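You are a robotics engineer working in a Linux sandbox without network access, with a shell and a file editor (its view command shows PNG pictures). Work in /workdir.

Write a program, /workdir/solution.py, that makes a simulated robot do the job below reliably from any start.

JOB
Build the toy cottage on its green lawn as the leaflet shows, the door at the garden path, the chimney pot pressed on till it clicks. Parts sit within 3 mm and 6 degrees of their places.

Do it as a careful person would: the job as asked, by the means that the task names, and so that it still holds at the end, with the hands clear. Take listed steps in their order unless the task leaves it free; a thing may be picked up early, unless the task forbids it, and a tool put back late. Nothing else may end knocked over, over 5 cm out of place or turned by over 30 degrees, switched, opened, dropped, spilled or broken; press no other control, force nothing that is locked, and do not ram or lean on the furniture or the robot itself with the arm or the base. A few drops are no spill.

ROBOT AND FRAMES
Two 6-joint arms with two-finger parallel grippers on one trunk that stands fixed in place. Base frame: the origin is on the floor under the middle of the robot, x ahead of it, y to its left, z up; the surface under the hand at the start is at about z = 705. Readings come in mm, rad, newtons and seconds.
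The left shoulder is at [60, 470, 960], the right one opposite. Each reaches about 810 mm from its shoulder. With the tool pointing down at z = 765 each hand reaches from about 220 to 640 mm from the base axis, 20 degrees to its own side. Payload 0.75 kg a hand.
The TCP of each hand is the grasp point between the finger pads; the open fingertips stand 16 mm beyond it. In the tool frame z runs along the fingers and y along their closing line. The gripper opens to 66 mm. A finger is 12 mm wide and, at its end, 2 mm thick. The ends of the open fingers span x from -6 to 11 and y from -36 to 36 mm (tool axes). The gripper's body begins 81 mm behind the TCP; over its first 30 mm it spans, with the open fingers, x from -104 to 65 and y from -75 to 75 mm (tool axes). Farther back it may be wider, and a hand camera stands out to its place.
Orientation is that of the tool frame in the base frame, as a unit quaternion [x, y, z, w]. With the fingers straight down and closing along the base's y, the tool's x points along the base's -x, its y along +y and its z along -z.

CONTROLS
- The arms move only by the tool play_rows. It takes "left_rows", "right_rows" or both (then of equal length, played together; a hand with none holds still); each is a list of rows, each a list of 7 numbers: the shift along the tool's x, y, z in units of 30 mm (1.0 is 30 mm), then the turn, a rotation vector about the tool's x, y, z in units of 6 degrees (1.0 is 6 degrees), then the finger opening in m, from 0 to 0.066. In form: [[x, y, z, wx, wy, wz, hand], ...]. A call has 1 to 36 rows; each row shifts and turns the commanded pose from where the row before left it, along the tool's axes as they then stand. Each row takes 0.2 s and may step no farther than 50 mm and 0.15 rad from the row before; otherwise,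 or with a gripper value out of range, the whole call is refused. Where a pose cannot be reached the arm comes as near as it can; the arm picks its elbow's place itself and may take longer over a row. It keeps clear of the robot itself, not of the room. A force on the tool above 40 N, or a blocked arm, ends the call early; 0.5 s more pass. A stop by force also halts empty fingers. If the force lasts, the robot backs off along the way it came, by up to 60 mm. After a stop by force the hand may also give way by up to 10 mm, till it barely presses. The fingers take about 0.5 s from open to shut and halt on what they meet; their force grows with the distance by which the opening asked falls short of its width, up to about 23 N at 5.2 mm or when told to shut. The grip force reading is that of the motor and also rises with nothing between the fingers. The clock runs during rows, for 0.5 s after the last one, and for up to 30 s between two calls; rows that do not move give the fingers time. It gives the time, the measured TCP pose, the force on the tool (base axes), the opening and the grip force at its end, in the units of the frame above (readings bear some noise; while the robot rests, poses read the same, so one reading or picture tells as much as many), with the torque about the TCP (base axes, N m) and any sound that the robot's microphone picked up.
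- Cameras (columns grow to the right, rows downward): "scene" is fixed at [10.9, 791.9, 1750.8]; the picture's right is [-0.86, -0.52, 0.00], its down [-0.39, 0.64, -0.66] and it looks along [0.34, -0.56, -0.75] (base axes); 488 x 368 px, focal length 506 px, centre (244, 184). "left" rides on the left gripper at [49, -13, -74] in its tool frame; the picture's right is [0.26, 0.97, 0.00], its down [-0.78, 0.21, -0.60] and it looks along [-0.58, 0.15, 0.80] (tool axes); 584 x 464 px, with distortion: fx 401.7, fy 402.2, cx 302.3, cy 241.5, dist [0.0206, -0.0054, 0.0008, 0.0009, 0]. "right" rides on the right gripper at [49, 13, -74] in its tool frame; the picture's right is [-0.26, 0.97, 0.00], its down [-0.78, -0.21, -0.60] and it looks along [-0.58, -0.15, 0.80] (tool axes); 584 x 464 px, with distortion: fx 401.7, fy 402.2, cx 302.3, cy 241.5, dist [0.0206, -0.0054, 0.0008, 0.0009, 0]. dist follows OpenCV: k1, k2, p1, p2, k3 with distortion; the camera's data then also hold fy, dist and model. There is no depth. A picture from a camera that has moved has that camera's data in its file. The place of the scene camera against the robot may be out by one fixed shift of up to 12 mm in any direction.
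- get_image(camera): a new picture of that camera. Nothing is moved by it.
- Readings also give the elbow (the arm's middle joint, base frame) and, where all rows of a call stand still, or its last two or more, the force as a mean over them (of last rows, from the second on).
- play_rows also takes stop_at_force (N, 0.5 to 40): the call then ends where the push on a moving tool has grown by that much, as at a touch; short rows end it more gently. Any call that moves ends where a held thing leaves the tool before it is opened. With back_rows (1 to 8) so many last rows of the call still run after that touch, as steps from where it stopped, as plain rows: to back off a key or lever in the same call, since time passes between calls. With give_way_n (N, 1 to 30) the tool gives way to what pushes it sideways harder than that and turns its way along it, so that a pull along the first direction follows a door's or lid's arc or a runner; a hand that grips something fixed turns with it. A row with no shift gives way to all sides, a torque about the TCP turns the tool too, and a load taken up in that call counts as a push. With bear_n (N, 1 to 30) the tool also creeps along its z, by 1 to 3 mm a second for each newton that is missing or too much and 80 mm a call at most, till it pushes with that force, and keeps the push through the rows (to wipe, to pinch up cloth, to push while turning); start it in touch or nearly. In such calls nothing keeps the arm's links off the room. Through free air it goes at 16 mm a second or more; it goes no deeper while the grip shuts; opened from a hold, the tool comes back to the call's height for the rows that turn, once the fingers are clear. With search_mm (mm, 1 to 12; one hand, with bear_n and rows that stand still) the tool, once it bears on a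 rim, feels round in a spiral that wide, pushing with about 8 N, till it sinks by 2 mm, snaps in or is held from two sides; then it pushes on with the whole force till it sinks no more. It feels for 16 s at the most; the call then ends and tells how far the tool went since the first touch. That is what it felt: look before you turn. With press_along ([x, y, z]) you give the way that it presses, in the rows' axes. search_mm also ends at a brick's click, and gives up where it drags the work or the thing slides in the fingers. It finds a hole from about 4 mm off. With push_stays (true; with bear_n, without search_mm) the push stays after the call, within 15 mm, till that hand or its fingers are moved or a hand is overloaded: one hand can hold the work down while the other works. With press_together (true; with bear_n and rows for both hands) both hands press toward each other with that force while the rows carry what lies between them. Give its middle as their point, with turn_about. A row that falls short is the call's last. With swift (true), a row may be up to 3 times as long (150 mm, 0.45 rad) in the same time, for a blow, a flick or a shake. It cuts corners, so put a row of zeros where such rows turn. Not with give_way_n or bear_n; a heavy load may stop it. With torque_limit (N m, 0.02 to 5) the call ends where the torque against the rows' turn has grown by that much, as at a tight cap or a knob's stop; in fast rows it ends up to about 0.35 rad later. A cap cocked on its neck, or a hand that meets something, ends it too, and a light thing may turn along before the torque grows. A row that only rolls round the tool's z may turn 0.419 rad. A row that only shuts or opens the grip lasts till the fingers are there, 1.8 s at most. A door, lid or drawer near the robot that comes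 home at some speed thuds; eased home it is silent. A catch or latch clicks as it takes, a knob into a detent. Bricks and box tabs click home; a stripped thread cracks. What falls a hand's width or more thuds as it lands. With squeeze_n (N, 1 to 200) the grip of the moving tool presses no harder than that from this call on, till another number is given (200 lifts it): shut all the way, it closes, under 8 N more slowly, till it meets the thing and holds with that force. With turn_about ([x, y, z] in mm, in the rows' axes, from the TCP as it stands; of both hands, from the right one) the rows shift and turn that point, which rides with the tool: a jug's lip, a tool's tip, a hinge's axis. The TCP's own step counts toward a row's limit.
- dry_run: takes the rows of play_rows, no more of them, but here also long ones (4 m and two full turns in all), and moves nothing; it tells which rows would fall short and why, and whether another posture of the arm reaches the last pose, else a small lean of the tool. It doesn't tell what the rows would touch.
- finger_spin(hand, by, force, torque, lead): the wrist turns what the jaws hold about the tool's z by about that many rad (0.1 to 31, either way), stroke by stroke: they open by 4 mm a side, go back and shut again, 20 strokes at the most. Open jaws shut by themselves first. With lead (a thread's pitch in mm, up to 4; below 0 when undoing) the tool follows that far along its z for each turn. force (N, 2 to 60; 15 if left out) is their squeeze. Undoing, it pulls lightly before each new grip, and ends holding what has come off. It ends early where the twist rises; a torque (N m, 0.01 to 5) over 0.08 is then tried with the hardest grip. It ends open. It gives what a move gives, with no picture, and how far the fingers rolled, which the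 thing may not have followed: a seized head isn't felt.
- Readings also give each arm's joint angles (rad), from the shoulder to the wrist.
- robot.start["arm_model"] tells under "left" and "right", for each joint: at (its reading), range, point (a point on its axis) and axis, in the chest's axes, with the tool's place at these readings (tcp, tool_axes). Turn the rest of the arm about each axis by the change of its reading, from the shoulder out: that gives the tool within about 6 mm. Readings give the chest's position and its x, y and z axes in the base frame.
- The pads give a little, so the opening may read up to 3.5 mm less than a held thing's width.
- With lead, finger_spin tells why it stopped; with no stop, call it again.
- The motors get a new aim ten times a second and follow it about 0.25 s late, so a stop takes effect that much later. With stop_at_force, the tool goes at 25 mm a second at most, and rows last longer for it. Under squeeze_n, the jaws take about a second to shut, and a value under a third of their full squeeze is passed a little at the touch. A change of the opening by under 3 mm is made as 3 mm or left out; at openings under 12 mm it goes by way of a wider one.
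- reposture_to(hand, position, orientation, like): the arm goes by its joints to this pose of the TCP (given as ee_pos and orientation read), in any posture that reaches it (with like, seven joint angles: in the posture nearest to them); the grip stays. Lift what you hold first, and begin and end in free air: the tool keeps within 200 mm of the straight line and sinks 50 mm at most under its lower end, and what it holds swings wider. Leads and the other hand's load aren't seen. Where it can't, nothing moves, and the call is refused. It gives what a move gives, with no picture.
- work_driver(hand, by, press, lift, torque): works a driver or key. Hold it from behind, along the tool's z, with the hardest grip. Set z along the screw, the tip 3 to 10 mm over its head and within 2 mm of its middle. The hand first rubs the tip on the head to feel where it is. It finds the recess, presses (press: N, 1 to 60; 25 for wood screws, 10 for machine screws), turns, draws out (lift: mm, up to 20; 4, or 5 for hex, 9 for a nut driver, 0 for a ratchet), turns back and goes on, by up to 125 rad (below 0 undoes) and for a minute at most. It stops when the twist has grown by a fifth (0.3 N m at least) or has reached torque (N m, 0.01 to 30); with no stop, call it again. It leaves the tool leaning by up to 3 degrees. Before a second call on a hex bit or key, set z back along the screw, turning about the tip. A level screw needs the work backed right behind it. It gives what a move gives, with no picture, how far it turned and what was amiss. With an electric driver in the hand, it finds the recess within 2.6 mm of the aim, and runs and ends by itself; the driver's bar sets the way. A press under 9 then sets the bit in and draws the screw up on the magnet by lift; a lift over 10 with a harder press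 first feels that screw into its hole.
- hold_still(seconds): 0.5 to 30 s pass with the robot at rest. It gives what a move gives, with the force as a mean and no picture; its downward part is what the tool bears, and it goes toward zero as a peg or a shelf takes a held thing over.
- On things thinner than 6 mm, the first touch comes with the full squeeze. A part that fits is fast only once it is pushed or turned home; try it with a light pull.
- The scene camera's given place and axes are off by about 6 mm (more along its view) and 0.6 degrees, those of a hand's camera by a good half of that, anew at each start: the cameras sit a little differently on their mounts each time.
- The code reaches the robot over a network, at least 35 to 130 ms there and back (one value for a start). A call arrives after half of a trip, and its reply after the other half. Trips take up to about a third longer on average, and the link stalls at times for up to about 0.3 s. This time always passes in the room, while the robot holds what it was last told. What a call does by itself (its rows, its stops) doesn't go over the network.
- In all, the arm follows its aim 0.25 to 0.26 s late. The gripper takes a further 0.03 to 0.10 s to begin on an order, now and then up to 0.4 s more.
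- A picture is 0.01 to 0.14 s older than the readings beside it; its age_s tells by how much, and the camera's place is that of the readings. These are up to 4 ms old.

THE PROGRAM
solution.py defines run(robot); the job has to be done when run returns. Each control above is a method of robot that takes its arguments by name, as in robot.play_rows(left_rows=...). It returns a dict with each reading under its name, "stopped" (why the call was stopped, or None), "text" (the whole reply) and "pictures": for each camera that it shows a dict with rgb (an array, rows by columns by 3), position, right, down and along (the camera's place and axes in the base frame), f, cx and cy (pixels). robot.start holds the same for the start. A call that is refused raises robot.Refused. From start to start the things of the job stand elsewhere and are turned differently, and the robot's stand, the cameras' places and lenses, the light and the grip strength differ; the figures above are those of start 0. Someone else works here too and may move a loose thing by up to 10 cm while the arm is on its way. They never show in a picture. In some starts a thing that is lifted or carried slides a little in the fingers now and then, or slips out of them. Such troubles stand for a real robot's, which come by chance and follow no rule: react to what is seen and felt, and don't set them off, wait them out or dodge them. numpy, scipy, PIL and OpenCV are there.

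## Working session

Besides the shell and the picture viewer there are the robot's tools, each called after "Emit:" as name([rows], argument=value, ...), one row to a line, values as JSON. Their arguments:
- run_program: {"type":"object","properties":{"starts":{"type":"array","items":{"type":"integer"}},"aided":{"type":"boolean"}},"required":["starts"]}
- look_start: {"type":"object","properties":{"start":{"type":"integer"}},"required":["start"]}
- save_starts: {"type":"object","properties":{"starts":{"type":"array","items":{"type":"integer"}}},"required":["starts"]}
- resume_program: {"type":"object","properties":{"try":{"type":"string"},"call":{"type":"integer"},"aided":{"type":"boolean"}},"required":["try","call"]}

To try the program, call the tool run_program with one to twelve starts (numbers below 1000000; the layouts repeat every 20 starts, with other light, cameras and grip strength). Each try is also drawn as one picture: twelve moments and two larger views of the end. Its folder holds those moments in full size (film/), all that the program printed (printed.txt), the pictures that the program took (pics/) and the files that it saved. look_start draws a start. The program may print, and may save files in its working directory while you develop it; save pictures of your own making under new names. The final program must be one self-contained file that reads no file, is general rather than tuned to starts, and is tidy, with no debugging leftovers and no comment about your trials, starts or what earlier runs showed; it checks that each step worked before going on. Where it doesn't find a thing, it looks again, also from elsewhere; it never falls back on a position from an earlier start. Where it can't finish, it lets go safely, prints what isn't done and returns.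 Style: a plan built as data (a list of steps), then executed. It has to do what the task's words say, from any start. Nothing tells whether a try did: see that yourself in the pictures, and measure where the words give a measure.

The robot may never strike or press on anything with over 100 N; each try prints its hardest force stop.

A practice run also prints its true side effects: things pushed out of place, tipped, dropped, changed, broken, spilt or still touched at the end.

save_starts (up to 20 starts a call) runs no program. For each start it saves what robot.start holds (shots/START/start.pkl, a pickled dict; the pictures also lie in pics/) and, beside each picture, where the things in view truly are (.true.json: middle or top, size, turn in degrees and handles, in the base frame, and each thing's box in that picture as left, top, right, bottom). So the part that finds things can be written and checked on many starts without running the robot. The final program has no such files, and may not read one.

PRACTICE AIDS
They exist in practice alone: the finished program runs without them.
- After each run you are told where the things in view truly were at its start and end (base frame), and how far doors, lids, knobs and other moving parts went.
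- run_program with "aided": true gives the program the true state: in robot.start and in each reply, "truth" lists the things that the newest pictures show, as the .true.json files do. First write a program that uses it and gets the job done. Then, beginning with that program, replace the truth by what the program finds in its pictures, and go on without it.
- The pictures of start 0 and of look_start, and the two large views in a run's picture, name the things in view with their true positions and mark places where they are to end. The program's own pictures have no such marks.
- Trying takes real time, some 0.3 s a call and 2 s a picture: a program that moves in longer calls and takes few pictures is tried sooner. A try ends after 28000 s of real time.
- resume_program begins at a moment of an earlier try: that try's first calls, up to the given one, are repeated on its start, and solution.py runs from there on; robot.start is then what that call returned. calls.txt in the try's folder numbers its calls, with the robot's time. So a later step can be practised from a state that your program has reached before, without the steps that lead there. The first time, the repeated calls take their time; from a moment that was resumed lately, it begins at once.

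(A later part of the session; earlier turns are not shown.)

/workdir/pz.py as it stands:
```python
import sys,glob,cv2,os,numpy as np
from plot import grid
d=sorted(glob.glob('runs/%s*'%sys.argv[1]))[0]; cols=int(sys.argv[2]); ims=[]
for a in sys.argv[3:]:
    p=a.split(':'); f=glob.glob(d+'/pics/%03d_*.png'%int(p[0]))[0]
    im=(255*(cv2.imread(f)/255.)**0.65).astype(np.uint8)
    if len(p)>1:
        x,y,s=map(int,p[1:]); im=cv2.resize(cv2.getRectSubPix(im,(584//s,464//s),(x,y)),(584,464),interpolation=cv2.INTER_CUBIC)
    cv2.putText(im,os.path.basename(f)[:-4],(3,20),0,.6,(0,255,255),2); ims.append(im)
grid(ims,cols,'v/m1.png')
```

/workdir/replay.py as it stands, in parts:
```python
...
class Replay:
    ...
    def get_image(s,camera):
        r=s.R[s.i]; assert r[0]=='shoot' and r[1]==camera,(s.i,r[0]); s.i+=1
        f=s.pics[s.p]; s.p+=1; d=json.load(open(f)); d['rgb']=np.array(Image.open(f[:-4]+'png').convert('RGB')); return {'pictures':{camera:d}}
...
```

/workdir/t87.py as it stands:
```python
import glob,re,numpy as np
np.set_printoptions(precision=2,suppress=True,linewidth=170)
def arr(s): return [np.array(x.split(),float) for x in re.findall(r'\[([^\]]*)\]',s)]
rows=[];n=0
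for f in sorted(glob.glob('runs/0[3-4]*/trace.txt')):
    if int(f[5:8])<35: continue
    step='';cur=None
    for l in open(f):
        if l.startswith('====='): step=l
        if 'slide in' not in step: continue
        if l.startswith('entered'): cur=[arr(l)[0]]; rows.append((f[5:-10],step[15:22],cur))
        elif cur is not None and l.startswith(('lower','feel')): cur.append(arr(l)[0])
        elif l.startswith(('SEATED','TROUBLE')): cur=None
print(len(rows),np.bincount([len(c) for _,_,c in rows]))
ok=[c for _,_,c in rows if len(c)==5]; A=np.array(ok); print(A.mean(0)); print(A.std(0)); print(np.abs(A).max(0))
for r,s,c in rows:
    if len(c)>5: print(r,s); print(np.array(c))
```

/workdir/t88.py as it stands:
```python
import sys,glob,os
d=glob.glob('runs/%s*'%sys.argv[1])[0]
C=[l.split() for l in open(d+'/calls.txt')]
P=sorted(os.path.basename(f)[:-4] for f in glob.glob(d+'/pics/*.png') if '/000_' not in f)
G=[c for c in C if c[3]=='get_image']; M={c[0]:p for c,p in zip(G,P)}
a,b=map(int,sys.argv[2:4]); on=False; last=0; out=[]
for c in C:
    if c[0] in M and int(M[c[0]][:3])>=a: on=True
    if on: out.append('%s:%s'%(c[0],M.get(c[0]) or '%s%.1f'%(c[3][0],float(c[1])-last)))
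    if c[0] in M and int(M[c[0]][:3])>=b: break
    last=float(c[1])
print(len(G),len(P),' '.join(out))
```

View /workdir/v/m1.png

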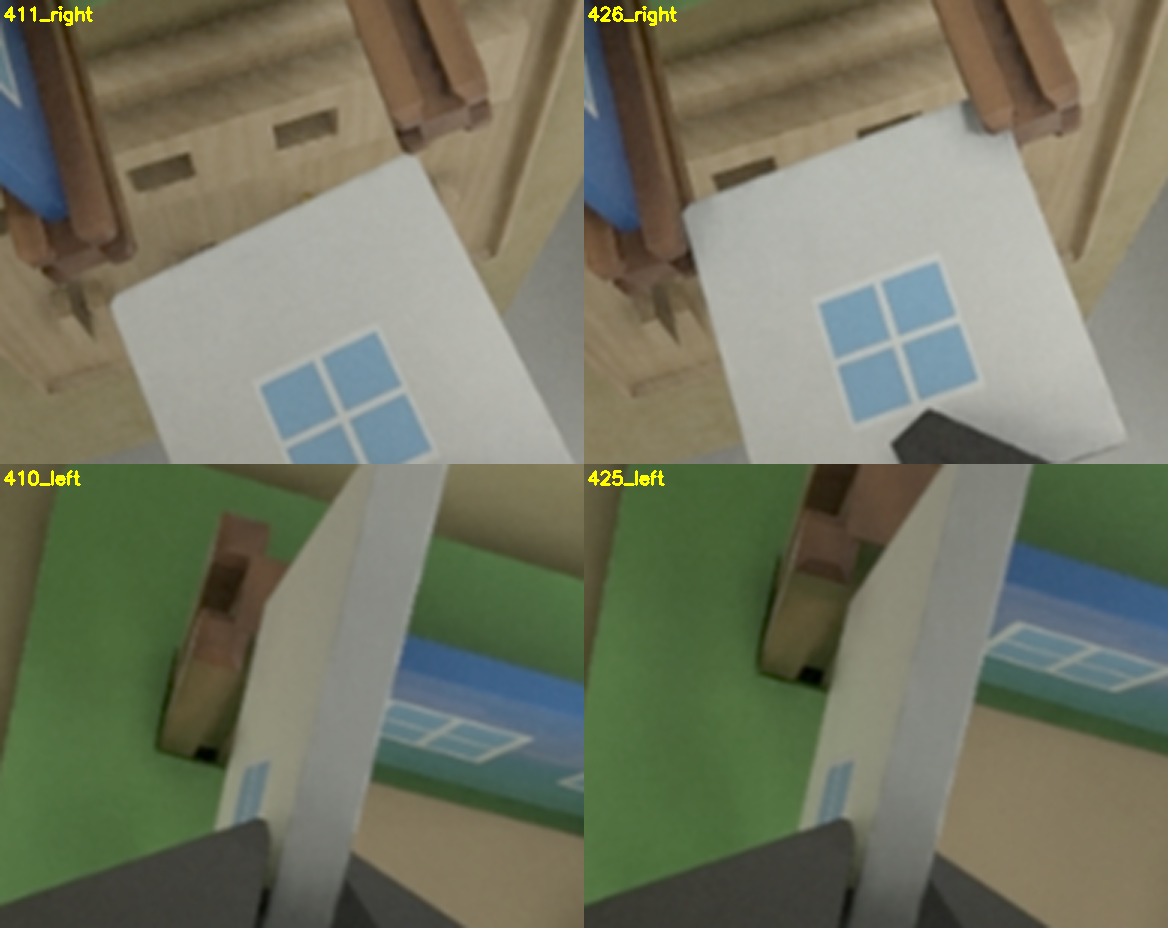

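```bash
cd /workdir && diff old/final_32.py solution.py | head -150; ls *.py | tr '\n' ' '; sed -n 270,305p runs/048_start6004/calls.txt; cat runs/052_start6004/printed.txt runs/054_start6004/printed.txt
```

```text
1198a1199,1202
> def lying(placed):
>     return abs(placed[2, 2]) < 0.5
> 
> 
1223,1224c1227,1228
<     def look_alikes(self, placed):
<         """The poses in which the thing would look much as in this one: end for end, if it is small."""
---
>     def end_for_end(self, placed):
>         """This pose, turned half round about the upright through the thing's middle."""
1226,1227c1230,1234
<         small_and_lying = self.shape.radius < 30 and abs(placed[2, 2]) < 0.5
<         return [middle @ spin(z=np.pi) @ inverse(middle) @ placed] if small_and_lying else []
---
>         return middle @ spin(z=np.pi) @ inverse(middle) @ placed
> 
>     def look_alikes(self, placed):
>         """The poses in which the thing would look much as in this one: end for end, if it is small and lies."""
>         return [self.end_for_end(placed)] if self.shape.radius < 30 and lying(placed) else []
1453a1461,1469
>     def consider(self, part, placed, play):
>         """Puts a held part at about this other pose, if that suits the last look better."""
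>         before, here = self.world.snapshot(), overall(self.views.values(), [part])
>         part.local = inverse(part.parent.placed()) @ placed
>         part.loosen(play, inverse(part.local))
>         there = overall([self.world.match(arm.picture, arm.camera, [part]) for arm in self.views], [part])
>         if merit(there) <= merit(here):
>             self.world.restore(before)
> 
1503,1504c1519
<                 best = max(best, (match.count * (match.share - 0.5) - afloat ** 2 / 2, world.snapshot()),
<                            key=lambda option: option[0])
---
>                 best = max(best, (merit(match) - afloat ** 2 / 2, world.snapshot()), key=lambda option: option[0])
1703a1719,1721
>     def miss(self, arm, seat):
>         return to_twist(inverse(seat()) @ arm.held.placed())
> 
1708c1726
<         miss = to_twist(inverse(seat()) @ arm.held.placed())
---
>         miss = self.miss(arm, seat)
1713,1714c1731,1735
<         """Lowers a post into its socket in a soft grip, which lets the socket's bevel lead it."""
<         entry = arm.held.entry
---
>         """Lowers a post into its socket in a soft grip, which lets the socket's bevel lead it.
> 
>         A post that stands on the rim slides up in that grip unfelt, so the pictures have to rule that out.
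>         """
>         post, entry = arm.held, arm.held.entry
1719a1741,1744
>         self.watch(arm)
>         self.scout.consider(post, above(post.placed(), entry - self.miss(arm, seat)[2]), 1.5 * self.SLIDE)
>         if self.miss(arm, seat)[2] > entry / 2:
>             raise Trouble("the post stands on the rim of its socket")
1770a1796,1803
>         self.centre(arm)
> 
>     def centre(self, arm):
>         """Leads the roof, which the pressing shifts within its play, by the pot back over the middle of the lawn."""
>         pot, lawn = arm.held, self.scout.lawn.placed()
>         on_lawn = inverse(lawn) @ pot.placed()
>         arm.drift[:] = 0
>         self.rig.hone(arm, lawn @ shift(*-on_lawn[:2, 3]) @ on_lawn, pot.local, spreads(0.5, 1.0, 1.2, 8), 5)
1878c1911,1914
<         """Gets the hands clear, sets down what is poorly held, and finds what is lost."""
---
>         """Gets the hands clear, sets down what is poorly held, and finds what is lost.
> 
>         A post that lies is tried by either end in turn.
>         """
1891a1928,1929
>         elif part in self.scout.posts and part.parent is None and lying(part.placed()):
>             part.put(None, part.end_for_end(part.placed()), spreads(1.5, 1.5, 2, 2))
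1943a1982,1986
> 
> 
> def merit(match):
>     """By how many the points of an outline that fit exceed half of them."""
>     return match.count * (match.share - 0.5)
aid.py dev.py dm.py ed.py ex1.py ex10.py ex11.py ex12.py ex13.py ex14.py ex15.py ex16.py ex17.py ex18.py ex19.py ex2.py ex20.py ex3.py ex4.py ex5.py ex6.py ex7.py ex8.py ex9.py fake.py fit.py kin.py lib.py lib0.py mont.py plot.py pm.py pz.py replay.py rw.py shapes0.py solution.py t1.py t10.py t11.py t12.py t13.py t14.py t15.py t16.py t17.py t18.py t19.py t2.py t20.py t21.py t22.py t23.py t24.py t25.py t26.py t27.py t3.py t30.py t31.py t32.py t33.py t34.py t35.py t36.py t37.py t38.py t39.py t4.py t40.py t41.py t42.py t5.py t50.py t51.py t52.py t53.py t54.py t6.py t60.py t61.py t62.py t7.py t70.py t71.py t8.py t80.py t81.py t82.py t83.py t84.py t85.py t86.py t87.py t88.py t9.py tracing.py 270 289.9 s play_rows
271 291.0 s play_rows
272 292.0 s play_rows
273 293.0 s play_rows
274 294.0 s play_rows
275 295.0 s play_rows
276 296.0 s play_rows
277 296.0 s get_image
278 296.2 s get_image
279 297.8 s play_rows
280 299.6 s play_rows
281 301.2 s play_rows
282 302.4 s play_rows
283 303.4 s play_rows
284 304.8 s play_rows
285 306.4 s play_rows
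286 307.6 s play_rows
287 308.8 s play_rows
288 310.0 s play_rows
289 311.1 s play_rows
290 312.1 s play_rows
291 313.3 s play_rows
292 314.5 s play_rows
293 315.7 s play_rows
294 316.7 s play_rows
295 317.6 s play_rows
296 318.6 s play_rows
297 319.6 s play_rows
298 320.6 s play_rows
299 321.6 s play_rows
300 322.8 s play_rows
301 324.8 s play_rows
302 327.0 s play_rows
303 327.1 s get_image
304 327.3 s get_image
305 328.3 s reposture_to
left [[331.9, 63.1, 878.3], [0.342, 0.827, -0.442, 0.067], [-3.1, 2.5, 2.0], 65.6, 0.0]
right [[363.6, -64.8, 858.8], [-0.173, 0.963, 0.032, 0.206], [-1.8, -0.4, 4.3], 3.8, 25.7]
grooved corner post [326.0, -83.0, 760.0] 20.0 0
grooved corner post [402.0, -57.0, 760.0] 19.0 0
grooved corner post [290.0, 20.0, 760.0] -160.0 0
grooved corner post [365.0, 47.0, 760.0] -71.0 0
cottage blue window pa [308.0, -31.0, 765.0] -71.0 0
cottage short side pan [364.0, -70.0, 819.0] 19.0 1
cottage short side pan [467.0, 327.0, 748.0] -95.0 0
cottage yellow door pa [359.0, 336.0, 748.0] -95.0 0
left [[331.9, 63.0, 878.2], [0.341, 0.827, -0.441, 0.067], [-2.9, 2.3, 1.9], 65.6, 0.0]
right [[364.1, -63.9, 835.0], [-0.172, 0.963, 0.035, 0.207], [0.7, 4.1, 5.2], 3.8, 25.7]
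grooved corner post [326.0, -83.0, 761.0] 20.0 0
grooved corner post [402.0, -57.0, 761.0] 19.0 0
grooved corner post [290.0, 21.0, 760.0] -160.0 0
grooved corner post [365.0, 47.0, 760.0] -71.0 0
cottage blue window pa [308.0, -31.0, 765.0] -71.0 0
cottage short side pan [364.0, -69.0, 795.0] 19.0 0
cottage yellow door pa [359.0, 336.0, 748.0] -95.0 0
```

```bash
cd /workdir && cp solution.py old/final_h.py && cat > probe.py <<'E'
import numpy as np
def run(robot):
    s=robot.start
    for a in ('left','right'):
        print(a,[s[a+'_'+k] for k in ('ee_pos','orientation','ft_force','moment','opening','gripper_force','joint angles')])
    for c in ('left','right'):
        r=robot.get_image(camera=c)
    for t in r.get('truth',[]):
        if 'post' in t['name'] or 'pan' in t['name'] or 'lawn' in t['name']: print({k:v for k,v in t.items() if k not in ('box','handles')})
E
cp probe.py solution.py
```

```text
(no output)
```

Emit:
resume_program(try="048_start6004", call=282, aided=true)

```text
start 6004: the program ran to its end; ended at 302 s after 2 calls; force stops 0; side effects: cottage side is still touched; picture: runs/055_start6004/film.png
truly, at the start (base frame, mm): cottage lawn middle [346.0, -18.0, 716.0], turned 109.0 degrees; grooved corner post middle [297.0, 200.0, 760.0], turned -95.0 degrees; grooved corner post middle [349.0, 196.0, 760.0], turned -95.0 degrees; grooved corner post middle [401.0, 192.0, 760.0], turned -95.0 degrees; grooved corner post middle [452.0, 188.0, 760.0], turned -95.0 degrees; cottage blue window panel middle [413.0, 331.0, 748.0], turned -95.0 degrees; cottage short side panel middle [305.0, 340.0, 748.0], turned -95.0 degrees; cottage short side panel middle [467.0, 327.0, 748.0], turned -95.0 degrees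; cottage yellow door panel middle [359.0, 336.0, 748.0], turned -95.0 degrees; cottage roof middle [415.0, -283.0, 752.0], turned -79.0 degrees; chimney pot middle [298.0, -302.0, 720.0], turned -56.0 degrees; wooden play tray middle [382.0, 289.0, 716.0], turned -95.0 degrees; leaflet middle [693.0, 143.0, 838.0], turned -86.0 degrees; teal fish ball middle [778.0, 534.0, 756.0], turned -90.0 degrees; top grey drawer middle [374.0, 436.0, 567.0], slid to 0.0 (shut 0.0, open 296.0)
truly, at the end (base frame, mm): cottage lawn middle [346.0, -18.0, 716.0], turned 109.0 degrees; grooved corner post middle [326.0, -83.0, 761.0], turned 19.0 degrees; grooved corner post middle [402.0, -56.0, 761.0], turned 19.0 degrees; grooved corner post middle [290.0, 21.0, 760.0], turned -160.0 degrees; grooved corner post middle [365.0, 47.0, 760.0], turned -71.0 degrees; cottage blue window panel middle [308.0, -31.0, 765.0], turned -71.0 degrees; cottage short side panel middle [363.0, -69.0, 772.0], turned 19.0 degrees; cottage yellow door panel middle [359.0, 336.0, 748.0], turned -95.0 degrees; cottage roof middle [415.0, -283.0, 752.0], turned -79.0 degrees; chimney pot middle [298.0, -302.0, 720.0], turned -56.0 degrees; left birch drawer middle [381.0, -6.0, 591.0], slid to 0.0 (shut 0.0, open 304.0); wooden play tray middle [394.0, -307.0, 712.0], turned -93.0 degrees; wooden play tray middle [382.0, 289.0, 716.0], turned -95.0 degrees; blue stacking ring middle [585.0, -220.0, 714.0], turned -90.0 degrees; green stacking ring middle [665.0, -165.0, 714.0], turned -90.0 degrees; red cube block middle [630.0, -290.0, 721.0], turned -90.0 degrees
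truly, parts that move: top grey drawer slides from 0 (shut) to 296 (open) mm: 0 at the start, 0 to 0 on the way, 0 at the end; left birch drawer slides from 0 (shut) to 304 (open) mm: 0 at the start, 0 to 0 on the way, 0 at the end
left [[331.9, 63.0, 878.0], [0.341, 0.827, -0.441, 0.067], [-2.7, 2.1, 1.8], [-0.04, -0.01, -0.01], 65.6, 0.0, [0.682, 0.443, 0.0, 1.89, 1.302, 0.848, -1.052]]
right [[362.8, -64.1, 812.2], [-0.173, 0.963, 0.037, 0.205], [1.3, 1.8, 5.4], [-0.34, 0.1, -0.16], 3.8, 25.7, [1.03, 0.552, 0.0, 1.703, -0.464, 0.604, 1.021]]
{'name': 'cottage lawn', 'centre': [346.0, -18.0, 716.0], 'size': [190.0, 170.0, 22.0], 'yaw': 109.0, 'tilt': 0, 'foot_top_z': [705.0, 727.0]}
{'name': 'grooved corner post', 'centre': [326.0, -83.0, 761.0], 'size': [20.0, 20.0, 99.0], 'yaw': 19.0, 'tilt': 1, 'foot_top_z': [711.0, 810.0]}
{'name': 'grooved corner post', 'centre': [402.0, -56.0, 761.0], 'size': [20.0, 20.0, 99.0], 'yaw': 19.0, 'tilt': 0, 'foot_top_z': [711.0, 810.0]}
{'name': 'grooved corner post', 'centre': [290.0, 21.0, 760.0], 'size': [20.0, 20.0, 99.0], 'yaw': -160.0, 'tilt': 0, 'foot_top_z': [711.0, 810.0]}
{'name': 'grooved corner post', 'centre': [365.0, 47.0, 760.0], 'size': [20.0, 20.0, 99.0], 'yaw': -71.0, 'tilt': 0, 'foot_top_z': [711.0, 810.0]}
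{'name': 'cottage blue window panel', 'centre': [308.0, -31.0, 765.0], 'size': [99.0, 5.0, 75.0], 'yaw': -71.0, 'tilt': 0, 'foot_top_z': [727.0, 802.0]}
{'name': 'cottage short side panel', 'centre': [363.0, -69.0, 772.0], 'size': [69.0, 5.0, 75.0], 'yaw': 19.0, 'tilt': 1, 'foot_top_z': [734.0, 810.0]}
{'name': 'cottage yellow door panel', 'centre': [359.0, 336.0, 748.0], 'size': [99.0, 5.0, 75.0], 'yaw': -95.0, 'tilt': 0, 'foot_top_z': [711.0, 786.0]}
```

```bash
cd /workdir && ls runs/055_start6004/pics | tail -4; python3 - <<'E'
import cv2,glob,numpy as np
f=sorted(glob.glob('runs/055_start6004/pics/*.png'))[-2:]
cv2.imwrite('v/m1.png',np.hstack([cv2.imread(x) for x in f]))
E
cat src/g_z_planner.py
```

```text
321_left.json
321_left.png
322_right.json
322_right.png


# ---------------------------------------------------------------- choosing how to carry a part

Hold = namedtuple("Hold", "cost arm tool postures")
Relay = namedtuple("Relay", "cost giver meeting taker")
LIFT = 50.0


def cheapest(options):
    return min(filter(None, options), key=lambda option: option.cost, default=None)


class Planner:
    """Chooses the hands and the grasps that get a part to its seat. A hold's tool is a pose on the part."""

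    def __init__(self, rig, part, seat):
        self.rig, self.part, self.seat = rig, part, seat
        self.rooms = {}

    def holds(self, arm, placed, tool, height, care=1.0):
        """The ways to come straight down from that height with this grasp, whatever may be in the way."""
        result = []
        for twin in self.part.twins:
            for bottom, bottom_cost in arm.postures(placed @ twin @ tool, care):
                result += [Hold((bottom_cost + top_cost) / 2, arm, twin @ tool, np.linspace(top, bottom, 3))
                           for top, top_cost in arm.postures(shift(z=height) @ placed @ twin @ tool, care)
                           if np.abs(top - bottom).max() < 1.0]
        return result

    def pickups(self, arm, grasp):
        height = LIFT + max(0.0, self.part.shape.high[2] - 15 - grasp.tool[2, 3])
        return [hold._replace(cost=0.6 * hold.cost + 0.3 * grasp.cost)
                for hold in self.holds(arm, self.part.placed(), grasp.tool, height)]

    def deliveries(self, arm, grasp):
        return [hold._replace(cost=hold.cost + 0.7 * grasp.cost)
                for hold in self.holds(arm, self.seat, grasp.tool, self.part.hover)]

    def roomy(self, hold, least=0.5):
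        """The hold, at a higher cost if the hand has little room; None if it has less than the least."""
        key = hold.postures.tobytes()
        if key not in self.rooms:
            openings = self.part.width - 1, self.part.width + 12
            space = Space(self.rig, hold.arm, [self.rig.other(hold.arm), self.part], openings)
            self.rooms[key] = space.clearance(hold.postures[2])
            if self.rooms[key] > least:
                self.rooms[key] = min(self.rooms[key], *map(space.clearance, hold.postures[:2]))
        room = self.rooms[key]
        return hold._replace(cost=hold.cost + max(0.0, 1 - room / 4)) if room > least else None

    def delivery(self, arm):
        """The best way to the seat with the part as the arm holds it, which may use up some of the planned room."""
        holds = [hold._replace(cost=hold.cost + 0.05 * np.abs(hold.postures[0] - arm.angles).sum())
                 for hold in self.holds(arm, self.seat, inverse(self.part.local), self.part.hover, 0.5)]
        return cheapest(self.roomy(hold, -1.0) for hold in holds)

    def pickup(self):
        """The best hold by which to take the part, to be seated by the same hand or else by the other one."""
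        pairs, takes = [], []
        for arm, grasp in itertools.product(self.rig.arms, self.part.grasps):
            pickups = self.pickups(arm, grasp)
            takes += pickups
            pairs += [(take.cost + put.cost + 0.05 * np.abs(put.postures[0] - take.postures[0]).sum(), take, put)
                      for put in (self.deliveries(arm, grasp) if pickups else ()) for take in pickups]
        best = Hold(np.inf, None, None, None)
        for cost, take, put in sorted(pairs, key=lambda pair: pair[0]):
            if cost < best.cost and self.roomy(take) and self.roomy(put):
                cost += self.roomy(take).cost - take.cost + self.roomy(put).cost - put.cost
                best = cheapest([best, take._replace(cost=cost)])
        relay = self.relay(takes, 7.0, best.cost)
        if relay:
            return relay.giver._replace(cost=relay.cost)
        if best.arm is None:
            raise Trouble(f"no hand reaches both the {self.part.name} and its place")
        return best

    def relay(self, takes, margin, limit):
        """The best way to hand the part over from one of these holds, if it costs less than the limit."""
        takes = [take._replace(cost=take.cost + self.part.handover) for take in takes
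                 if take.cost + self.part.handover < limit]
        puts = {arm: [put for grasp in self.part.grasps for put in self.deliveries(arm, grasp)]
                for arm in {self.rig.other(take.arm) for take in takes}}
        pairs = [(take.cost + put.cost, take, put, twin @ put.tool) for take in takes
                 for put in puts[self.rig.other(take.arm)] if take.cost + put.cost < limit
                 for twin in self.part.twins if take.tool[:3, 2] @ twin[:3, :3] @ put.tool[:3, 2] < 0.45]
        relays = []
        for cost, take, put, tool in sorted(pairs, key=lambda pair: pair[0]):
            if len(relays) < 6 and self.side_by_side(take, tool, margin) and self.roomy(put) \
                    and (take.arm.held or self.roomy(take)):
                relay = self.meeting(take, tool)
                relays.append(relay and relay._replace(cost=cost + relay.cost))
        return cheapest(relay for relay in relays if relay and relay.cost < limit)

    def side_by_side(self, take, tool, margin):
        """Whether the other hand has room on the part at this tool pose."""
        pieces, between = take.arm.pieces(self.part.width + 12), inverse(take.tool) @ tool
        return np.linalg.norm(between[:3, 3]) > 12 and all(
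            one.distance(other, inverse(local) @ between @ other_local, 30) > margin + spare + other_spare
            for (one, local, spare), (other, other_local, other_spare) in itertools.product(pieces[::-1], repeat=2))

    def meeting(self, take, tool):
        """The best place for two hands to hold the part at once, between the shoulders."""
        giver, taker = take.arm, self.rig.other(take.arm)
        along = unit(take.tool[:3, 2] + tool[:3, 2])
        across = unit(tool[:3, 2] - take.tool[:3, 2]) * np.sign(giver.chain.shoulder[1])
        middle = pose((take.tool[:3, 3] + tool[:3, 3]) / 2, np.column_stack([np.cross(across, along), across, along]))
        relays = []
        for x, y, roll, pitch in itertools.product((320, 380), (-50, 0, 50), (-20, 0, 20), (0, 20, 40)):
            placed = shift(x, y, 960) @ spin(x=roll * DEG) @ DOWNWARD @ spin(y=-pitch * DEG) @ inverse(middle)
            relays += [Relay((giver_cost + taker_cost) / 2, take, giving, Hold(0.0, taker, tool, [taking]))
                       for giving, giver_cost in giver.postures(placed @ take.tool)
                       for taking, taker_cost in taker.postures(placed @ tool @ shift(z=-LIFT))]
        return cheapest(relays)
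```

View /workdir/v/m1.png

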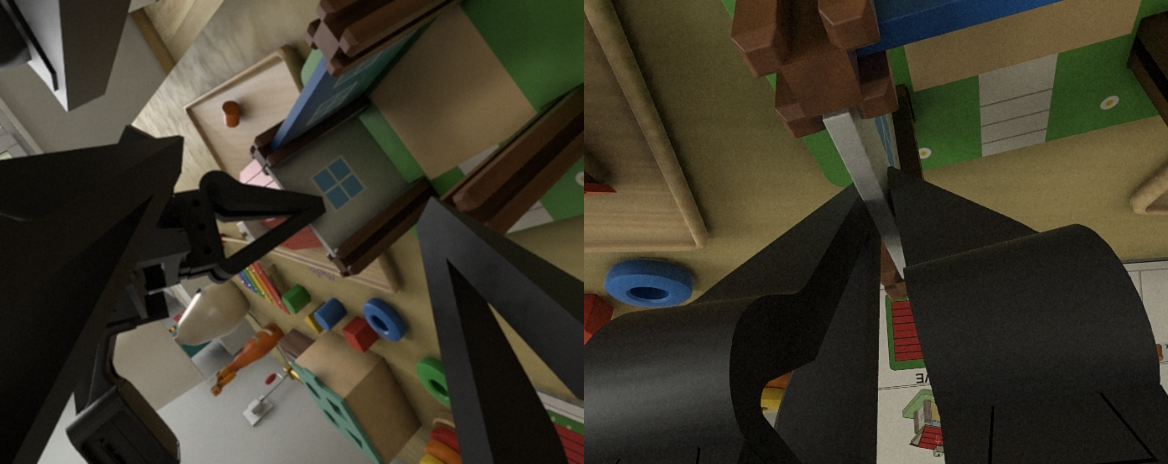

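Emit:
resume_program(try="048_start6004", call=285, aided=true)

```text
start 6004: the program ran to its end; ended at 306 s after 2 calls; force stops 0; side effects: cottage side is still touched; picture: runs/056_start6004/film.png
truly, at the start (base frame, mm): cottage lawn middle [346.0, -18.0, 716.0], turned 109.0 degrees; grooved corner post middle [297.0, 200.0, 760.0], turned -95.0 degrees; grooved corner post middle [349.0, 196.0, 760.0], turned -95.0 degrees; grooved corner post middle [401.0, 192.0, 760.0], turned -95.0 degrees; grooved corner post middle [452.0, 188.0, 760.0], turned -95.0 degrees; cottage blue window panel middle [413.0, 331.0, 748.0], turned -95.0 degrees; cottage short side panel middle [305.0, 340.0, 748.0], turned -95.0 degrees; cottage short side panel middle [467.0, 327.0, 748.0], turned -95.0 degrees; cottage yellow door panel middle [359.0, 336.0, 748.0], turned -95.0 degrees; cottage roof middle [415.0, -283.0, 752.0], turned -79.0 degrees; chimney pot middle [298.0, -302.0, 720.0], turned -56.0 degrees; wooden play tray middle [382.0, 289.0, 716.0], turned -95.0 degrees; leaflet middle [693.0, 143.0, 838.0], turned -86.0 degrees; teal fish ball middle [778.0, 534.0, 756.0], turned -90.0 degrees; top grey drawer middle [374.0, 436.0, 567.0], slid to 0.0 (shut 0.0, open 296.0)
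truly, at the end (base frame, mm): cottage lawn middle [346.0, -18.0, 716.0], turned 109.0 degrees; grooved corner post middle [326.0, -82.0, 761.0], turned 20.0 degrees; grooved corner post middle [402.0, -56.0, 761.0], turned 19.0 degrees; grooved corner post middle [290.0, 21.0, 761.0], turned -161.0 degrees; grooved corner post middle [365.0, 47.0, 760.0], turned -71.0 degrees; cottage blue window panel middle [308.0, -31.0, 765.0], turned -71.0 degrees; cottage short side panel middle [364.0, -68.0, 765.0], turned 19.0 degrees; cottage short side panel middle [467.0, 327.0, 748.0], turned -95.0 degrees; cottage yellow door panel middle [359.0, 336.0, 748.0], turned -95.0 degrees; cottage roof middle [415.0, -283.0, 752.0], turned -79.0 degrees; chimney pot middle [298.0, -302.0, 720.0], turned -56.0 degrees; left birch drawer middle [381.0, -6.0, 591.0], slid to 0.0 (shut 0.0, open 304.0); wooden play tray middle [394.0, -307.0, 712.0], turned -93.0 degrees; wooden play tray middle [382.0, 289.0, 716.0], turned -95.0 degrees; blue stacking ring middle [585.0, -220.0, 714.0], turned -90.0 degrees; green stacking ring middle [665.0, -165.0, 714.0], turned -90.0 degrees
truly, parts that move: top grey drawer slides from 0 (shut) to 296 (open) mm: 0 at the start, 0 to 0 on the way, 0 at the end; left birch drawer slides from 0 (shut) to 304 (open) mm: 0 at the start, 0 to 0 on the way, 0 at the end
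left [[331.9, 63.0, 877.8], [0.341, 0.827, -0.441, 0.067], [-2.4, 1.8, 1.6], [-0.04, -0.01, -0.01], 65.6, 0.0, [0.682, 0.445, 0.0, 1.89, 1.302, 0.848, -1.052]]
right [[363.4, -62.4, 804.1], [-0.176, 0.961, 0.038, 0.209], [1.5, 5.8, 14.5], [-0.59, 0.09, -0.16], 3.8, 25.7, [1.031, 0.571, 0.0, 1.705, -0.489, 0.579, 1.044]]
{'name': 'cottage lawn', 'centre': [346.0, -18.0, 716.0], 'size': [190.0, 170.0, 22.0], 'yaw': 109.0, 'tilt': 0, 'foot_top_z': [705.0, 727.0]}
{'name': 'grooved corner post', 'centre': [326.0, -82.0, 761.0], 'size': [20.0, 20.0, 99.0], 'yaw': 20.0, 'tilt': 1, 'foot_top_z': [711.0, 810.0]}
{'name': 'grooved corner post', 'centre': [402.0, -56.0, 761.0], 'size': [20.0, 20.0, 99.0], 'yaw': 19.0, 'tilt': 1, 'foot_top_z': [711.0, 810.0]}
{'name': 'grooved corner post', 'centre': [290.0, 21.0, 761.0], 'size': [20.0, 20.0, 99.0], 'yaw': -161.0, 'tilt': 0, 'foot_top_z': [711.0, 810.0]}
{'name': 'grooved corner post', 'centre': [365.0, 47.0, 760.0], 'size': [20.0, 20.0, 99.0], 'yaw': -71.0, 'tilt': 0, 'foot_top_z': [711.0, 810.0]}
{'name': 'cottage blue window panel', 'centre': [308.0, -31.0, 765.0], 'size': [99.0, 5.0, 75.0], 'yaw': -71.0, 'tilt': 0, 'foot_top_z': [727.0, 802.0]}
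{'name': 'cottage short side panel', 'centre': [364.0, -68.0, 765.0], 'size': [69.0, 5.0, 75.0], 'yaw': 19.0, 'tilt': 1, 'foot_top_z': [727.0, 802.0]}
{'name': 'cottage yellow door panel', 'centre': [359.0, 336.0, 748.0], 'size': [99.0, 5.0, 75.0], 'yaw': -95.0, 'tilt': 0, 'foot_top_z': [711.0, 786.0]}
```

```bash
cd /workdir && cp old/final_h.py solution.py; python3 t87.py | head -120; cat src/e_arm.py
```

```text
149 [  0   1   0   0   0 146   1   0   0   0   0   0   0   0   0   0   0   0   1]
[[ 0.13 -0.14 72.55  0.15 -0.11 -0.06]
 [-0.13 -0.01 -0.3   0.02  0.02  0.  ]
 [-0.05  0.   -0.27 -0.01  0.04 -0.02]
 [-0.11 -0.   -0.29 -0.02  0.03 -0.02]
 [-0.03  0.21  1.53  0.02 -0.    0.  ]]
[[1.08 0.75 0.82 0.29 0.44 0.24]
 [1.05 0.91 1.4  0.2  0.2  0.17]
 [0.69 0.67 0.99 0.15 0.15 0.15]
 [0.53 0.56 1.05 0.14 0.15 0.14]
 [0.59 0.64 0.46 0.14 0.15 0.12]]
[[ 3.01  3.07 75.21  0.83  2.3   0.82]
 [ 3.26  2.49  4.98  0.77  0.67  0.45]
 [ 2.03  1.64  3.26  0.52  0.47  0.39]
 [ 1.6   1.56  5.19  0.46  0.4   0.47]
 [ 1.7   1.64  4.42  0.55  0.5   0.39]]
047_start404 the oth
[[ 0.37  1.62 73.56 -0.01 -0.39 -0.35]
 [-0.04 -0.06 -0.89  0.06 -0.02 -0.19]
 [ 0.04  0.36  0.45 -0.09  0.04 -0.07]
 [-0.55  0.44 -0.84  0.24 -0.16 -0.09]
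 [ 0.16 -3.31  8.43 -0.57 -0.14 -0.29]
 [ 0.15 -4.86  8.38 -0.92 -0.13 -0.25]
 [ 0.32 -5.05  7.47 -1.09 -0.05 -0.12]
 [ 0.25 -2.86  7.65 -0.9  -0.02 -0.07]
 [ 0.2  -3.86  7.54 -0.95 -0.02 -0.08]
 [-0.46 -3.42  6.78 -0.76  0.01  0.06]
 [-0.37 -3.4   6.8  -0.75 -0.08  0.04]
 [-0.46 -5.24  7.07 -0.64  0.04  0.08]
 [-0.16 -2.96  6.66 -0.68  0.08  0.21]
 [ 0.2  -2.17  6.59 -0.56  0.07  0.16]
 [ 0.28 -2.53  6.59 -0.63  0.06  0.16]
 [ 0.13 -3.35  6.25 -0.85  0.03  0.22]
 [ 0.2  -3.68  6.25 -0.92  0.04  0.08]
 [-0.41 -2.55  5.85 -0.34  0.1  -0.15]]
049_start6009 the doo
[[-0.71  0.23 71.88  0.34 -0.36 -0.22]
 [ 2.76  1.92  5.11  0.57 -0.72 -0.3 ]
 [-2.4  -0.65 -1.61  0.1   0.33  0.1 ]
 [-1.11 -0.51 -1.63  0.15  0.15 -0.32]
 [-0.5  -0.3  -0.65 -0.03  0.18 -0.17]
 [ 0.26  1.05  1.24  0.11 -0.25  0.1 ]]


# ---------------------------------------------------------------- the arms

class Chain:
    """The joints of one arm: waist, shoulder, elbow, forearm roll, wrist pitch and wrist roll."""

    JOINTS = [0, 1, 3, 4, 5, 6]
    THICKNESS = 42.0

    def __init__(self, model, chest):
        self.signs = np.where([1, 0, 0, 1, 0, 1], -np.sign(model["axis"][0][2]), 1)
        points, angles = np.array(model["point"])[self.JOINTS], self.own(model["at"])
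        self.limits = np.array(model["range"])[self.JOINTS]
        self.shoulder = points[1] + chest
        upper = about_z(angles[0]) @ (points[2] - points[1])
        self.bend = np.arctan2(upper[0], upper[2]) - angles[1]
        self.upper, self.fore, self.hand = np.linalg.norm([upper, points[4] - points[2], model["tcp"] - points[4]],
                                                          axis=1)

    def own(self, readings):
        """The six joint angles, counted the same way on both arms."""
        return np.array(readings)[self.JOINTS] * self.signs

    def links(self, angles):
        """The tool's pose, and a point on the axis of each joint and that axis."""
        waist = about_z(-angles[0])
        fore = waist @ about_y(angles[1] + angles[2])
        hand = fore @ about_z(-angles[3]) @ about_y(angles[4])
        elbow = self.shoulder + self.upper * (waist @ about_y(angles[1] + self.bend))[:, 2]
        wrist = elbow + self.fore * fore[:, 2]
        return (pose(wrist + self.hand * hand[:, 2], hand @ about_z(-angles[5])),
                np.array([self.shoulder, self.shoulder, elbow, wrist, wrist, wrist]),
                np.array([-UP, waist[:, 1], waist[:, 1], -fore[:, 2], hand[:, 1], -hand[:, 2]]))

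    def tool(self, angles):
        return self.links(angles)[0]

    def beads(self, angles):
        """Points along the upper arm and the forearm."""
        _, points, _ = self.links(angles)
        return np.vstack([np.linspace(points[1], points[2], 4)[2:], np.linspace(points[2], points[3], 7)[1:]])

    def rates(self, angles, frame):
        """The twist of the hand, in this frame, for a turn of each joint."""
        _, points, axes = self.links(angles)
        return adjoint(inverse(frame)) @ np.hstack([np.cross(points, axes), axes]).T

    def stretch(self, tool):
        """By how much the arm could be longer than it has to be for this pose of the tool."""
        return self.upper + self.fore - np.linalg.norm(tool[:3, 3] - self.hand * tool[:3, 2] - self.shoulder)

    def postures(self, tool):
        """The joint angles for a pose of the tool, with the wrist bent one way and the other."""
        wrist = tool[:3, 3] - self.hand * tool[:3, 2] - self.shoulder
        span = min(np.linalg.norm(wrist), self.upper + self.fore - 1e-6)
        slope, waist = np.arctan2(np.hypot(*wrist[:2]), wrist[2]), -np.arctan2(wrist[1], wrist[0])
        upper, fore = (np.arccos(np.clip((span ** 2 + a ** 2 - b ** 2) / (2 * span * a), -1, 1))
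                       for a, b in ((self.upper, self.fore), (self.fore, self.upper)))
        shoulder = slope - upper - self.bend
        rest = (about_z(-waist) @ about_y(slope + fore)).T @ tool[:3, :3]
        return np.array([(waist, shoulder, slope + fore - shoulder, -np.arctan2(way * rest[1, 2], way * rest[0, 2]),
                          way * np.arccos(np.clip(rest[2, 2], -1, 1)), -np.arctan2(way * rest[2, 1], -way * rest[2, 0]))
                         for way in (1, -1)])

    def nearest(self, tool, angles):
        postures = angles + (self.postures(tool) - angles + np.pi) % (2 * np.pi) - np.pi
        return postures[np.abs(postures - angles).sum(1).argmin()]

    def slack(self, angles):
        """The least distance of a joint from its limits."""
        return min((angles - self.limits[:, 0]).min(), (self.limits[:, 1] - angles).min())

    def awkwardness(self, angles):
        """Grows near a straight elbow, a straight wrist and the joints' limits, and with a twisted forearm."""
        straight = max(0.0, 1 - self.stretch(self.tool(angles)) / 40)
        return (3 * straight ** 2 + 2 * max(0.0, 1 - abs(angles[4]) / 0.6) ** 2
                + 2 * max(0.0, 1 - self.slack(angles) / 0.35) ** 2 + 0.25 * angles[3] ** 2 + 0.3 * (angles[4] < 0))

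    def loads(self, angles):
        """About how hard the arm's weight turns each joint, as a share of the most."""
        tool, points, axes = self.links(angles)
        weights = np.array([points[2], points[3], tool[:3, 3] - 110 * tool[:3, 2] - 8 * tool[:3, 0]])
        borne = np.array([[1, 1, 1], [1, 1, 1], [0, 1, 1], [0, 0, 1], [0, 0, 1], [0, 0, 1]])
        levers = (np.cross(weights - points[:, None], -UP) * axes[:, None]).sum(2)
        return (levers * borne).sum(1) / (1, 1500, 700, 90, 90, 90)


class Arm(Body):
    """One arm, as the pose of its tool. Its state is the error of its joint readings.

    That error has a fixed part, a part that grows with the load, and a part that wanders as the joints move.
    """

    FIXED = np.array([15, 20, 20, 45, 25, 25]) * 1e-3
    LOADED = np.array([0, 12, 12, 12, 12, 0]) * 1e-3
    WANDERING = np.array([2.5, 2.5, 2.5, 4, 4, 4]) * 1e-3
    WANDERING_SPAN = 0.4
    LAG = np.array([[2, -3, 0, 3, 1, 3], [-2, -5, -5, -3, -4, -3]]) * 1e-3
    LAG_LOADED = np.array([[0, -2, 0, -3, -3, 0], [0, -48, -6, -3, -3, 0]]) * 1e-3
    COMPLIANCE = np.array([4.5, 3.5, 2.5, 6, 4, 6]) * 1e-6

    def __init__(self, world, side, start):
        super().__init__(world, side, None, np.zeros(18), np.r_[self.FIXED, self.LOADED, self.WANDERING], palm_shape())
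        self.chain = Chain(start["arm_model"][side], np.array(start["chest position"]))
        self.angles = self.chain.own(start[f"{side}_joint angles"])
        self.opening, self.force = 0.0, np.zeros(3)
        self.tints = []
        self.picture = self.develop(start["pictures"][side])
        self.mounts = [inverse(self.reported(start)) @ self.picture.given]
        self.camera = Body(world, "camera", self, self.mounts[0], np.r_[2.5, 2.5, 3.5, np.full(3, 0.4 * DEG)])
        self.fingers = [Body(world, "finger", self, np.eye(4), spreads(0.1, 0.1, 0.05, 0.05), finger_shape(way))
                        for way in (1, -1)]
        self.read(start)
        self.aim, self.asked = self.angles, 66.0
        self.learnt, self.drift = np.zeros((2, 6)), np.zeros(6)
        self.held = None

    def develop(self, data):
        """Makes a picture ready. The first few ones tell the camera's colour cast and brightness."""
        picture = Picture(data)
        tint = picture.wood_tint() if len(self.tints) < 5 else None
        if tint is not None:
            self.tints.append(tint)
        if self.tints:
            picture.tint = np.median(self.tints, 0)
        return picture

    def reported(self, reply):
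        return pose(reply[f"{self.name}_ee_pos"], Rotation.from_quat(reply[f"{self.name}_orientation"]).as_matrix())

    def read(self, reply):
        angles = self.chain.own(reply[f"{self.name}_joint angles"])
        tool = self.chain.tool(angles)
        weights = 1 / np.repeat([0.12, 1.1e-3], 3)
        rates = self.chain.rates(angles, tool) * weights[:, None]
        miss = to_twist(inverse(tool) @ self.reported(reply)) * weights
        self.take_in(angles + np.linalg.solve(rates.T @ rates + np.eye(6) / 0.6e-3 ** 2, rates.T @ miss))
        opening = reply[f"{self.name}_opening"]
        for way, finger in zip((1, -1), self.fingers):
            finger.local = shift(y=way * (opening - self.opening) / 2) @ finger.local
        self.opening, self.force = opening, np.array(reply[f"{self.name}_ft_force"])

    def expose(self, data):
        """Takes in a new picture, whose camera place tells where the joints have crept since the last reading."""
        self.picture = self.develop(data)
        self.mounts.append(inverse(self.chain.tool(self.angles)) @ self.picture.given)
        first = self.mounts[0]
        mount = first @ from_twist(np.median([to_twist(inverse(first) @ mount) for mount in self.mounts[-15:]], 0))
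        self.take_in(self.chain.nearest(self.picture.given @ inverse(mount), self.angles))

    def take_in(self, angles):
        """Takes in a new reading of the joints."""
        kept = np.exp(-np.linalg.norm(angles - self.angles) / self.WANDERING_SPAN)
        slot = slice(self.slot.start + 12, self.slot.stop)
        self.world.covariance[slot] *= kept
        self.world.covariance[:, slot] *= kept
        self.world.covariance[slot, slot] += np.diag((1 - kept ** 2) * self.WANDERING ** 2)
        self.local = self.local * np.repeat([1, 1, kept], 6)
        self.angles, self.load = angles, self.chain.loads(angles)

    def pieces(self, *openings):
        """The shapes of the hand at these openings, each with its pose on the tool and the room that it wants."""
        return [(self.shape, np.eye(4), 4.0)] + [(finger.shape, shift(y=way * opening / 2), 0.0) for opening in openings
                                                 for way, finger in zip((1, -1), self.fingers)]

    def true_angles(self):
        return self.angles + self.local[:6] + self.local[6:12] * self.load + self.local[12:]

    def error_at(self, angles):
        """What the true angles will exceed the readings by, in about this posture."""
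        kept = np.exp(-np.linalg.norm(angles - self.true_angles()) / self.WANDERING_SPAN)
        return self.local[:6] + self.local[6:12] * self.chain.loads(angles) + kept * self.local[12:]

    @contextmanager
    def imagined(self, posture):
        """Has the arm stand in this posture, in thought."""
        angles = self.angles
        self.angles = angles + posture - self.true_angles()
        try:
            yield
        finally:
            self.angles = angles

    def postures(self, tool, care=1.0):
        """The postures that give this pose of the tool and leave the joints room, each with its awkwardness."""
        if self.chain.stretch(tool) < 8 * care:
            return []
        return [(posture, self.chain.awkwardness(posture)) for posture in self.chain.postures(tool)
                if self.chain.slack(posture) > 0.1 * care and abs(posture[4]) > 0.25 * care]

    def lags(self, angles):
        """How far the command has to lie beyond a joint to move it forward, and to move it back."""
        return self.LAG + self.LAG_LOADED * self.chain.loads(angles) + self.learnt + self.drift

    def learn(self, before):
        """Corrects the lags by how far the joints stayed behind their command on their way from these angles."""
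        forward, back = surplus = np.clip(self.aim - self.angles - self.lags(self.angles), -0.01, 0.01)
        went_forward = (self.angles - before > 1.5e-3) | (forward > 0)
        went_back = ((self.angles - before < -1.5e-3) | (back < 0)) & ~went_forward
        surplus = surplus * (went_forward, went_back)
        self.learnt += 0.1 * surplus
        self.drift += 0.35 * surplus.sum(0)

    def placed(self):
        return self.chain.tool(self.true_angles())

    def response(self):
        twists = self.chain.rates(self.true_angles(), np.eye(4))
        result = np.zeros((6, len(self.world.covariance)))
        result[:, self.slot] = np.hstack([twists, twists * self.load, twists])
        return result

    def correct(self, error):
        self.local = self.local + error
```

```bash
cd /workdir && python3 t88.py 048_start6004 250 280; cat src/b_colour.py
```

```text
151 151 219:250_right 220:251_left 221:r1.9 222:r1.7 223:p1.2 224:255_left 225:p1.8 226:257_left 227:p1.6 228:p1.0 229:p1.0 230:p1.4 231:p2.4 232:264_left 233:r3.1 234:r1.2 235:r2.1 236:r1.9 237:r1.0 238:272_left 239:p1.6 240:r1.0 241:r1.1 242:r2.2 243:277_right 244:p2.0 245:279_right 246:p1.6 247:p1.4 248:p1.4 249:p2.2 250:p1.6 251:p1.6 252:287_right


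# ---------------------------------------------------------------- colours

# For each colour: its means of log(R/G), log(B/G) and log(brightness / that of the wood around),
# and their spreads.
COLOUR_MODEL = {
    "wood": [((0.10, -0.50, -0.05), (0.07, 0.09, 0.30)), ((0.20, -0.45, 0.0), (0.07, 0.09, 0.25)),
             ((0.24, -0.62, -0.6), (0.08, 0.12, 0.30))],
    "green": [((-0.50, -0.85, -0.2), (0.13, 0.15, 0.35)), ((-0.55, -1.1, -1.0), (0.16, 0.25, 0.5)),
              ((-0.35, -0.6, 0.0), (0.08, 0.15, 0.3))],
    "brown": [((0.45, -0.55, -0.75), (0.11, 0.15, 0.35)), ((0.35, -0.32, -0.35), (0.08, 0.10, 0.25)),
              ((0.5, -0.6, -1.4), (0.16, 0.2, 0.4)), ((0.27, -0.55, -0.8), (0.09, 0.15, 0.35))],
    "white": [((0.02, -0.13, 0.2), (0.07, 0.10, 0.25)), ((0.10, -0.22, -0.15), (0.07, 0.08, 0.2)),
              ((0.0, -0.2, -0.7), (0.12, 0.14, 0.45))],
    "black": [((0.0, -0.12, -1.1), (0.08, 0.14, 0.45)), ((0.2, -0.2, -1.3), (0.16, 0.14, 0.4)),
              ((0.03, -0.25, -1.1), (0.08, 0.14, 0.4))],
    "blue": [((-0.65, 0.42, -0.5), (0.25, 0.15, 0.4)), ((-0.25, 0.2, -0.4), (0.15, 0.12, 0.4))],
    "yellow": [((0.2, -1.3, 0.0), (0.08, 0.28, 0.35)), ((0.17, -0.8, 0.0), (0.06, 0.25, 0.4))],
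    "red": [((1.0, -0.18, -0.45), (0.2, 0.13, 0.35)), ((0.5, -0.05, 0.1), (0.17, 0.08, 0.3))],
    "orange": [((0.55, -1.1, -0.1), (0.11, 0.25, 0.4)), ((0.42, -0.6, 0.0), (0.1, 0.25, 0.35)),
               ((0.65, -1.0, -1.0), (0.16, 0.35, 0.5))],
    "other": [((0.0, -0.4, -0.4), (1.2, 1.2, 1.5))],
}
COLOURS = list(COLOUR_MODEL)
COLOUR_LOW, COLOUR_HIGH, COLOUR_BINS = np.array([-1.4, -2.2, -2.4]), np.array([1.6, 1.0, 1.2]), (100, 80, 24)


def colour_table():
    """The chance of each colour, over a grid of colour features."""
    grid = np.stack(np.meshgrid(*[low + (np.arange(n) + 0.5) * (high - low) / n for low, high, n
                                  in zip(COLOUR_LOW, COLOUR_HIGH, COLOUR_BINS)], indexing="ij"), -1)
    table = np.stack([np.mean([(1 + (((grid - mean) / spread) ** 2).sum(-1) / 8) ** -5.5 / np.prod(spread)
                               for mean, spread in modes], 0) for modes in COLOUR_MODEL.values()], -1)
    return (table / table.sum(-1, keepdims=True)).reshape(-1, len(COLOURS)).astype(np.float32)


COLOUR_TABLE = colour_table()


def colour_features(rgb):
    logs = np.log(np.maximum(rgb, 0) + 3)
    return np.stack([logs[..., 0] - logs[..., 1], logs[..., 2] - logs[..., 1],
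                     np.log(np.maximum(rgb, 0) @ np.float32([0.4, 0.45, 0.15]) + 3)], -1)


class Picture:
    """An undistorted picture with the means to read colours and edges from it."""

    def __init__(self, data):
        self.rgb = np.asarray(data["rgb"], np.float32)
        self.focal = np.array([data["f"], data.get("fy", data["f"])])
        self.centre = np.array([data["cx"], data["cy"]])
        self.size = np.array(self.rgb.shape[1::-1])
        if "dist" in data:
            lens = np.array([[self.focal[0], 0, self.centre[0]], [0, self.focal[1], self.centre[1]], [0, 0, 1]])
            maps = cv2.initUndistortRectifyMap(lens, np.asarray(data["dist"], float), None, lens,
                                               tuple(map(int, self.size)), cv2.CV_32FC1)
            self.rgb = cv2.remap(self.rgb, *maps, cv2.INTER_CUBIC, borderMode=cv2.BORDER_REPLICATE)
        axes = np.column_stack([data["right"], data["down"], data["along"]])
        self.given = pose(data["position"], Rotation.from_matrix(axes).as_matrix())
        self.smooth = cv2.GaussianBlur(self.rgb, (0, 0), 1.2)
        self.tint = np.array([0.0, 0.0, 4.6])

    def wood_tint(self):
        """How the features of the table's wood differ from their usual values, if the picture shows enough of it."""
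        features = colour_features(self.smooth[::6, ::6])
        rays = self.rays(6 * np.indices(features.shape[:2])[::-1].transpose(1, 2, 0)) @ self.given[:3, :3].T
        ground = self.given[:3, 3] + rays * (TABLE - self.given[2, 3]) / np.minimum(rays[..., 2:], -1e-3)
        wood = features[(np.abs(ground[..., :2] - (480, 0)) < (220, 560)).all(-1)
                        & (np.abs(features[..., :2] - (0.13, -0.525)) < (0.23, 0.325)).all(-1)]
        if len(wood) < 400:
            return None
        return np.median(wood[wood[:, 2] > np.percentile(wood[:, 2], 90) - 0.7], 0) - (0.12, -0.43, -0.05)

    def cells(self, rgb):
        """The rows of the colour table for these RGB values."""
        cell = (colour_features(rgb) - self.tint - COLOUR_LOW) / (COLOUR_HIGH - COLOUR_LOW) * COLOUR_BINS
        return np.ravel_multi_index(tuple(np.moveaxis(cell.astype(int), -1, 0)), COLOUR_BINS, mode="clip")

    def chances(self):
        return COLOUR_TABLE[self.cells(self.smooth)]

    def project(self, points):
        return points[..., :2] / np.maximum(points[..., 2:], 1e-3) * self.focal + self.centre

    def rays(self, pixels):
        flat = (np.asarray(pixels, float) - self.centre) / self.focal
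        return unit(np.concatenate([flat, np.ones_like(flat[..., :1])], -1))

    def holds(self, pixels, margin=6):
        return ((pixels > margin) & (pixels < self.size - 1 - margin)).all(-1)

    def find_edges(self, pixels, normals, inner, outer, reach, keep=3):
        """For each outline point, the offsets along its normal of the edges that suit it best, and how well."""
        steps = np.arange(-reach - 4, reach + 5)
        lines = pixels[:, None] + steps[:, None] * normals[:, None]
        along = normals[:, None, ::-1] * (1, -1)
        profile = np.mean([cv2.remap(self.rgb, (lines + k * along).astype(np.float32), None, cv2.INTER_LINEAR,
                                     borderMode=cv2.BORDER_REPLICATE) for k in (-2, -1, 0, 1, 2)], 0)
        calm = cv2.GaussianBlur(profile, (5, 1), 0.8)
        slope = np.linalg.norm(calm[:, 2:] - calm[:, :-2], axis=2)
        before, here, after = slope[:, 2:-4], slope[:, 3:-3], slope[:, 4:-2]
        offsets = steps[4:-4] + np.clip((before - after) / (2 * (before - 2 * here + after) - 1e-6), -0.5, 0.5)
        cells = self.cells(cv2.blur(profile, (3, 1)))
        inside, outside = cells[:, 1:-7], cells[:, 7:-1]
        own = COLOUR_TABLE[inside, inner[:, None]] - COLOUR_TABLE[outside, inner[:, None]]
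        behind = COLOUR_TABLE[outside, outer[:, None]] - COLOUR_TABLE[inside, outer[:, None]]
        suits = np.clip(own, 0, 1) ** 0.5 * (0.7 + 0.3 * np.clip(behind, -1, 1))
        contrast = here / (calm[:, 4:-4].mean(2) + 15)
        peaks = (here >= before) & (here > after) & self.holds(lines[:, 4:-4], 4)
        suits *= np.clip(contrast / 0.12 - 0.3, 0, 1) * peaks
        best = np.argsort(-suits, axis=1)[:, :keep]
        return np.take_along_axis(offsets, best, 1), np.take_along_axis(suits, best, 1)
```

```bash
cd /workdir && ls runs/048_start6004/pics/*.png | sed 's/.*\///;s/.png//' | awk -F_ '$1>270 && $1<345' | tr '\n' ' '; python3 t88.py 048_start6004 285 345
```

```text
272_left 277_right 279_right 287_right 293_right 294_left 296_right 297_left 300_right 301_left 314_right 315_left 341_left 342_right 151 151 252:287_right 253:r2.4 254:r2.4 255:r2.8 256:p1.6 257:293_right 258:294_left 259:p1.5 260:296_right 261:297_left 262:p1.3 263:p0.9 264:300_right 265:301_left 266:p1.0 267:p1.0 268:p1.0 269:p1.2 270:p1.0 271:p1.1 272:p1.0 273:p1.0 274:p1.0 275:p1.0 276:p1.0 277:314_right 278:315_left 279:p1.6 280:p1.8 281:p1.6 282:p1.2 283:p1.0 284:p1.4 285:p1.6 286:p1.2 287:p1.2 288:p1.2 289:p1.1 290:p1.0 291:p1.2 292:p1.2 293:p1.2 294:p1.0 295:p0.9 296:p1.0 297:p1.0 298:p1.0 299:p1.0 300:p1.2 301:p2.0 302:p2.2 303:341_left 304:342_right 305:r1.0 306:r2.0 307:p2.5 308:347_right
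```

```bash
cd /workdir && python3 pz.py 048_start6004 2 300 301 314 315
```

```text
(no output)
```

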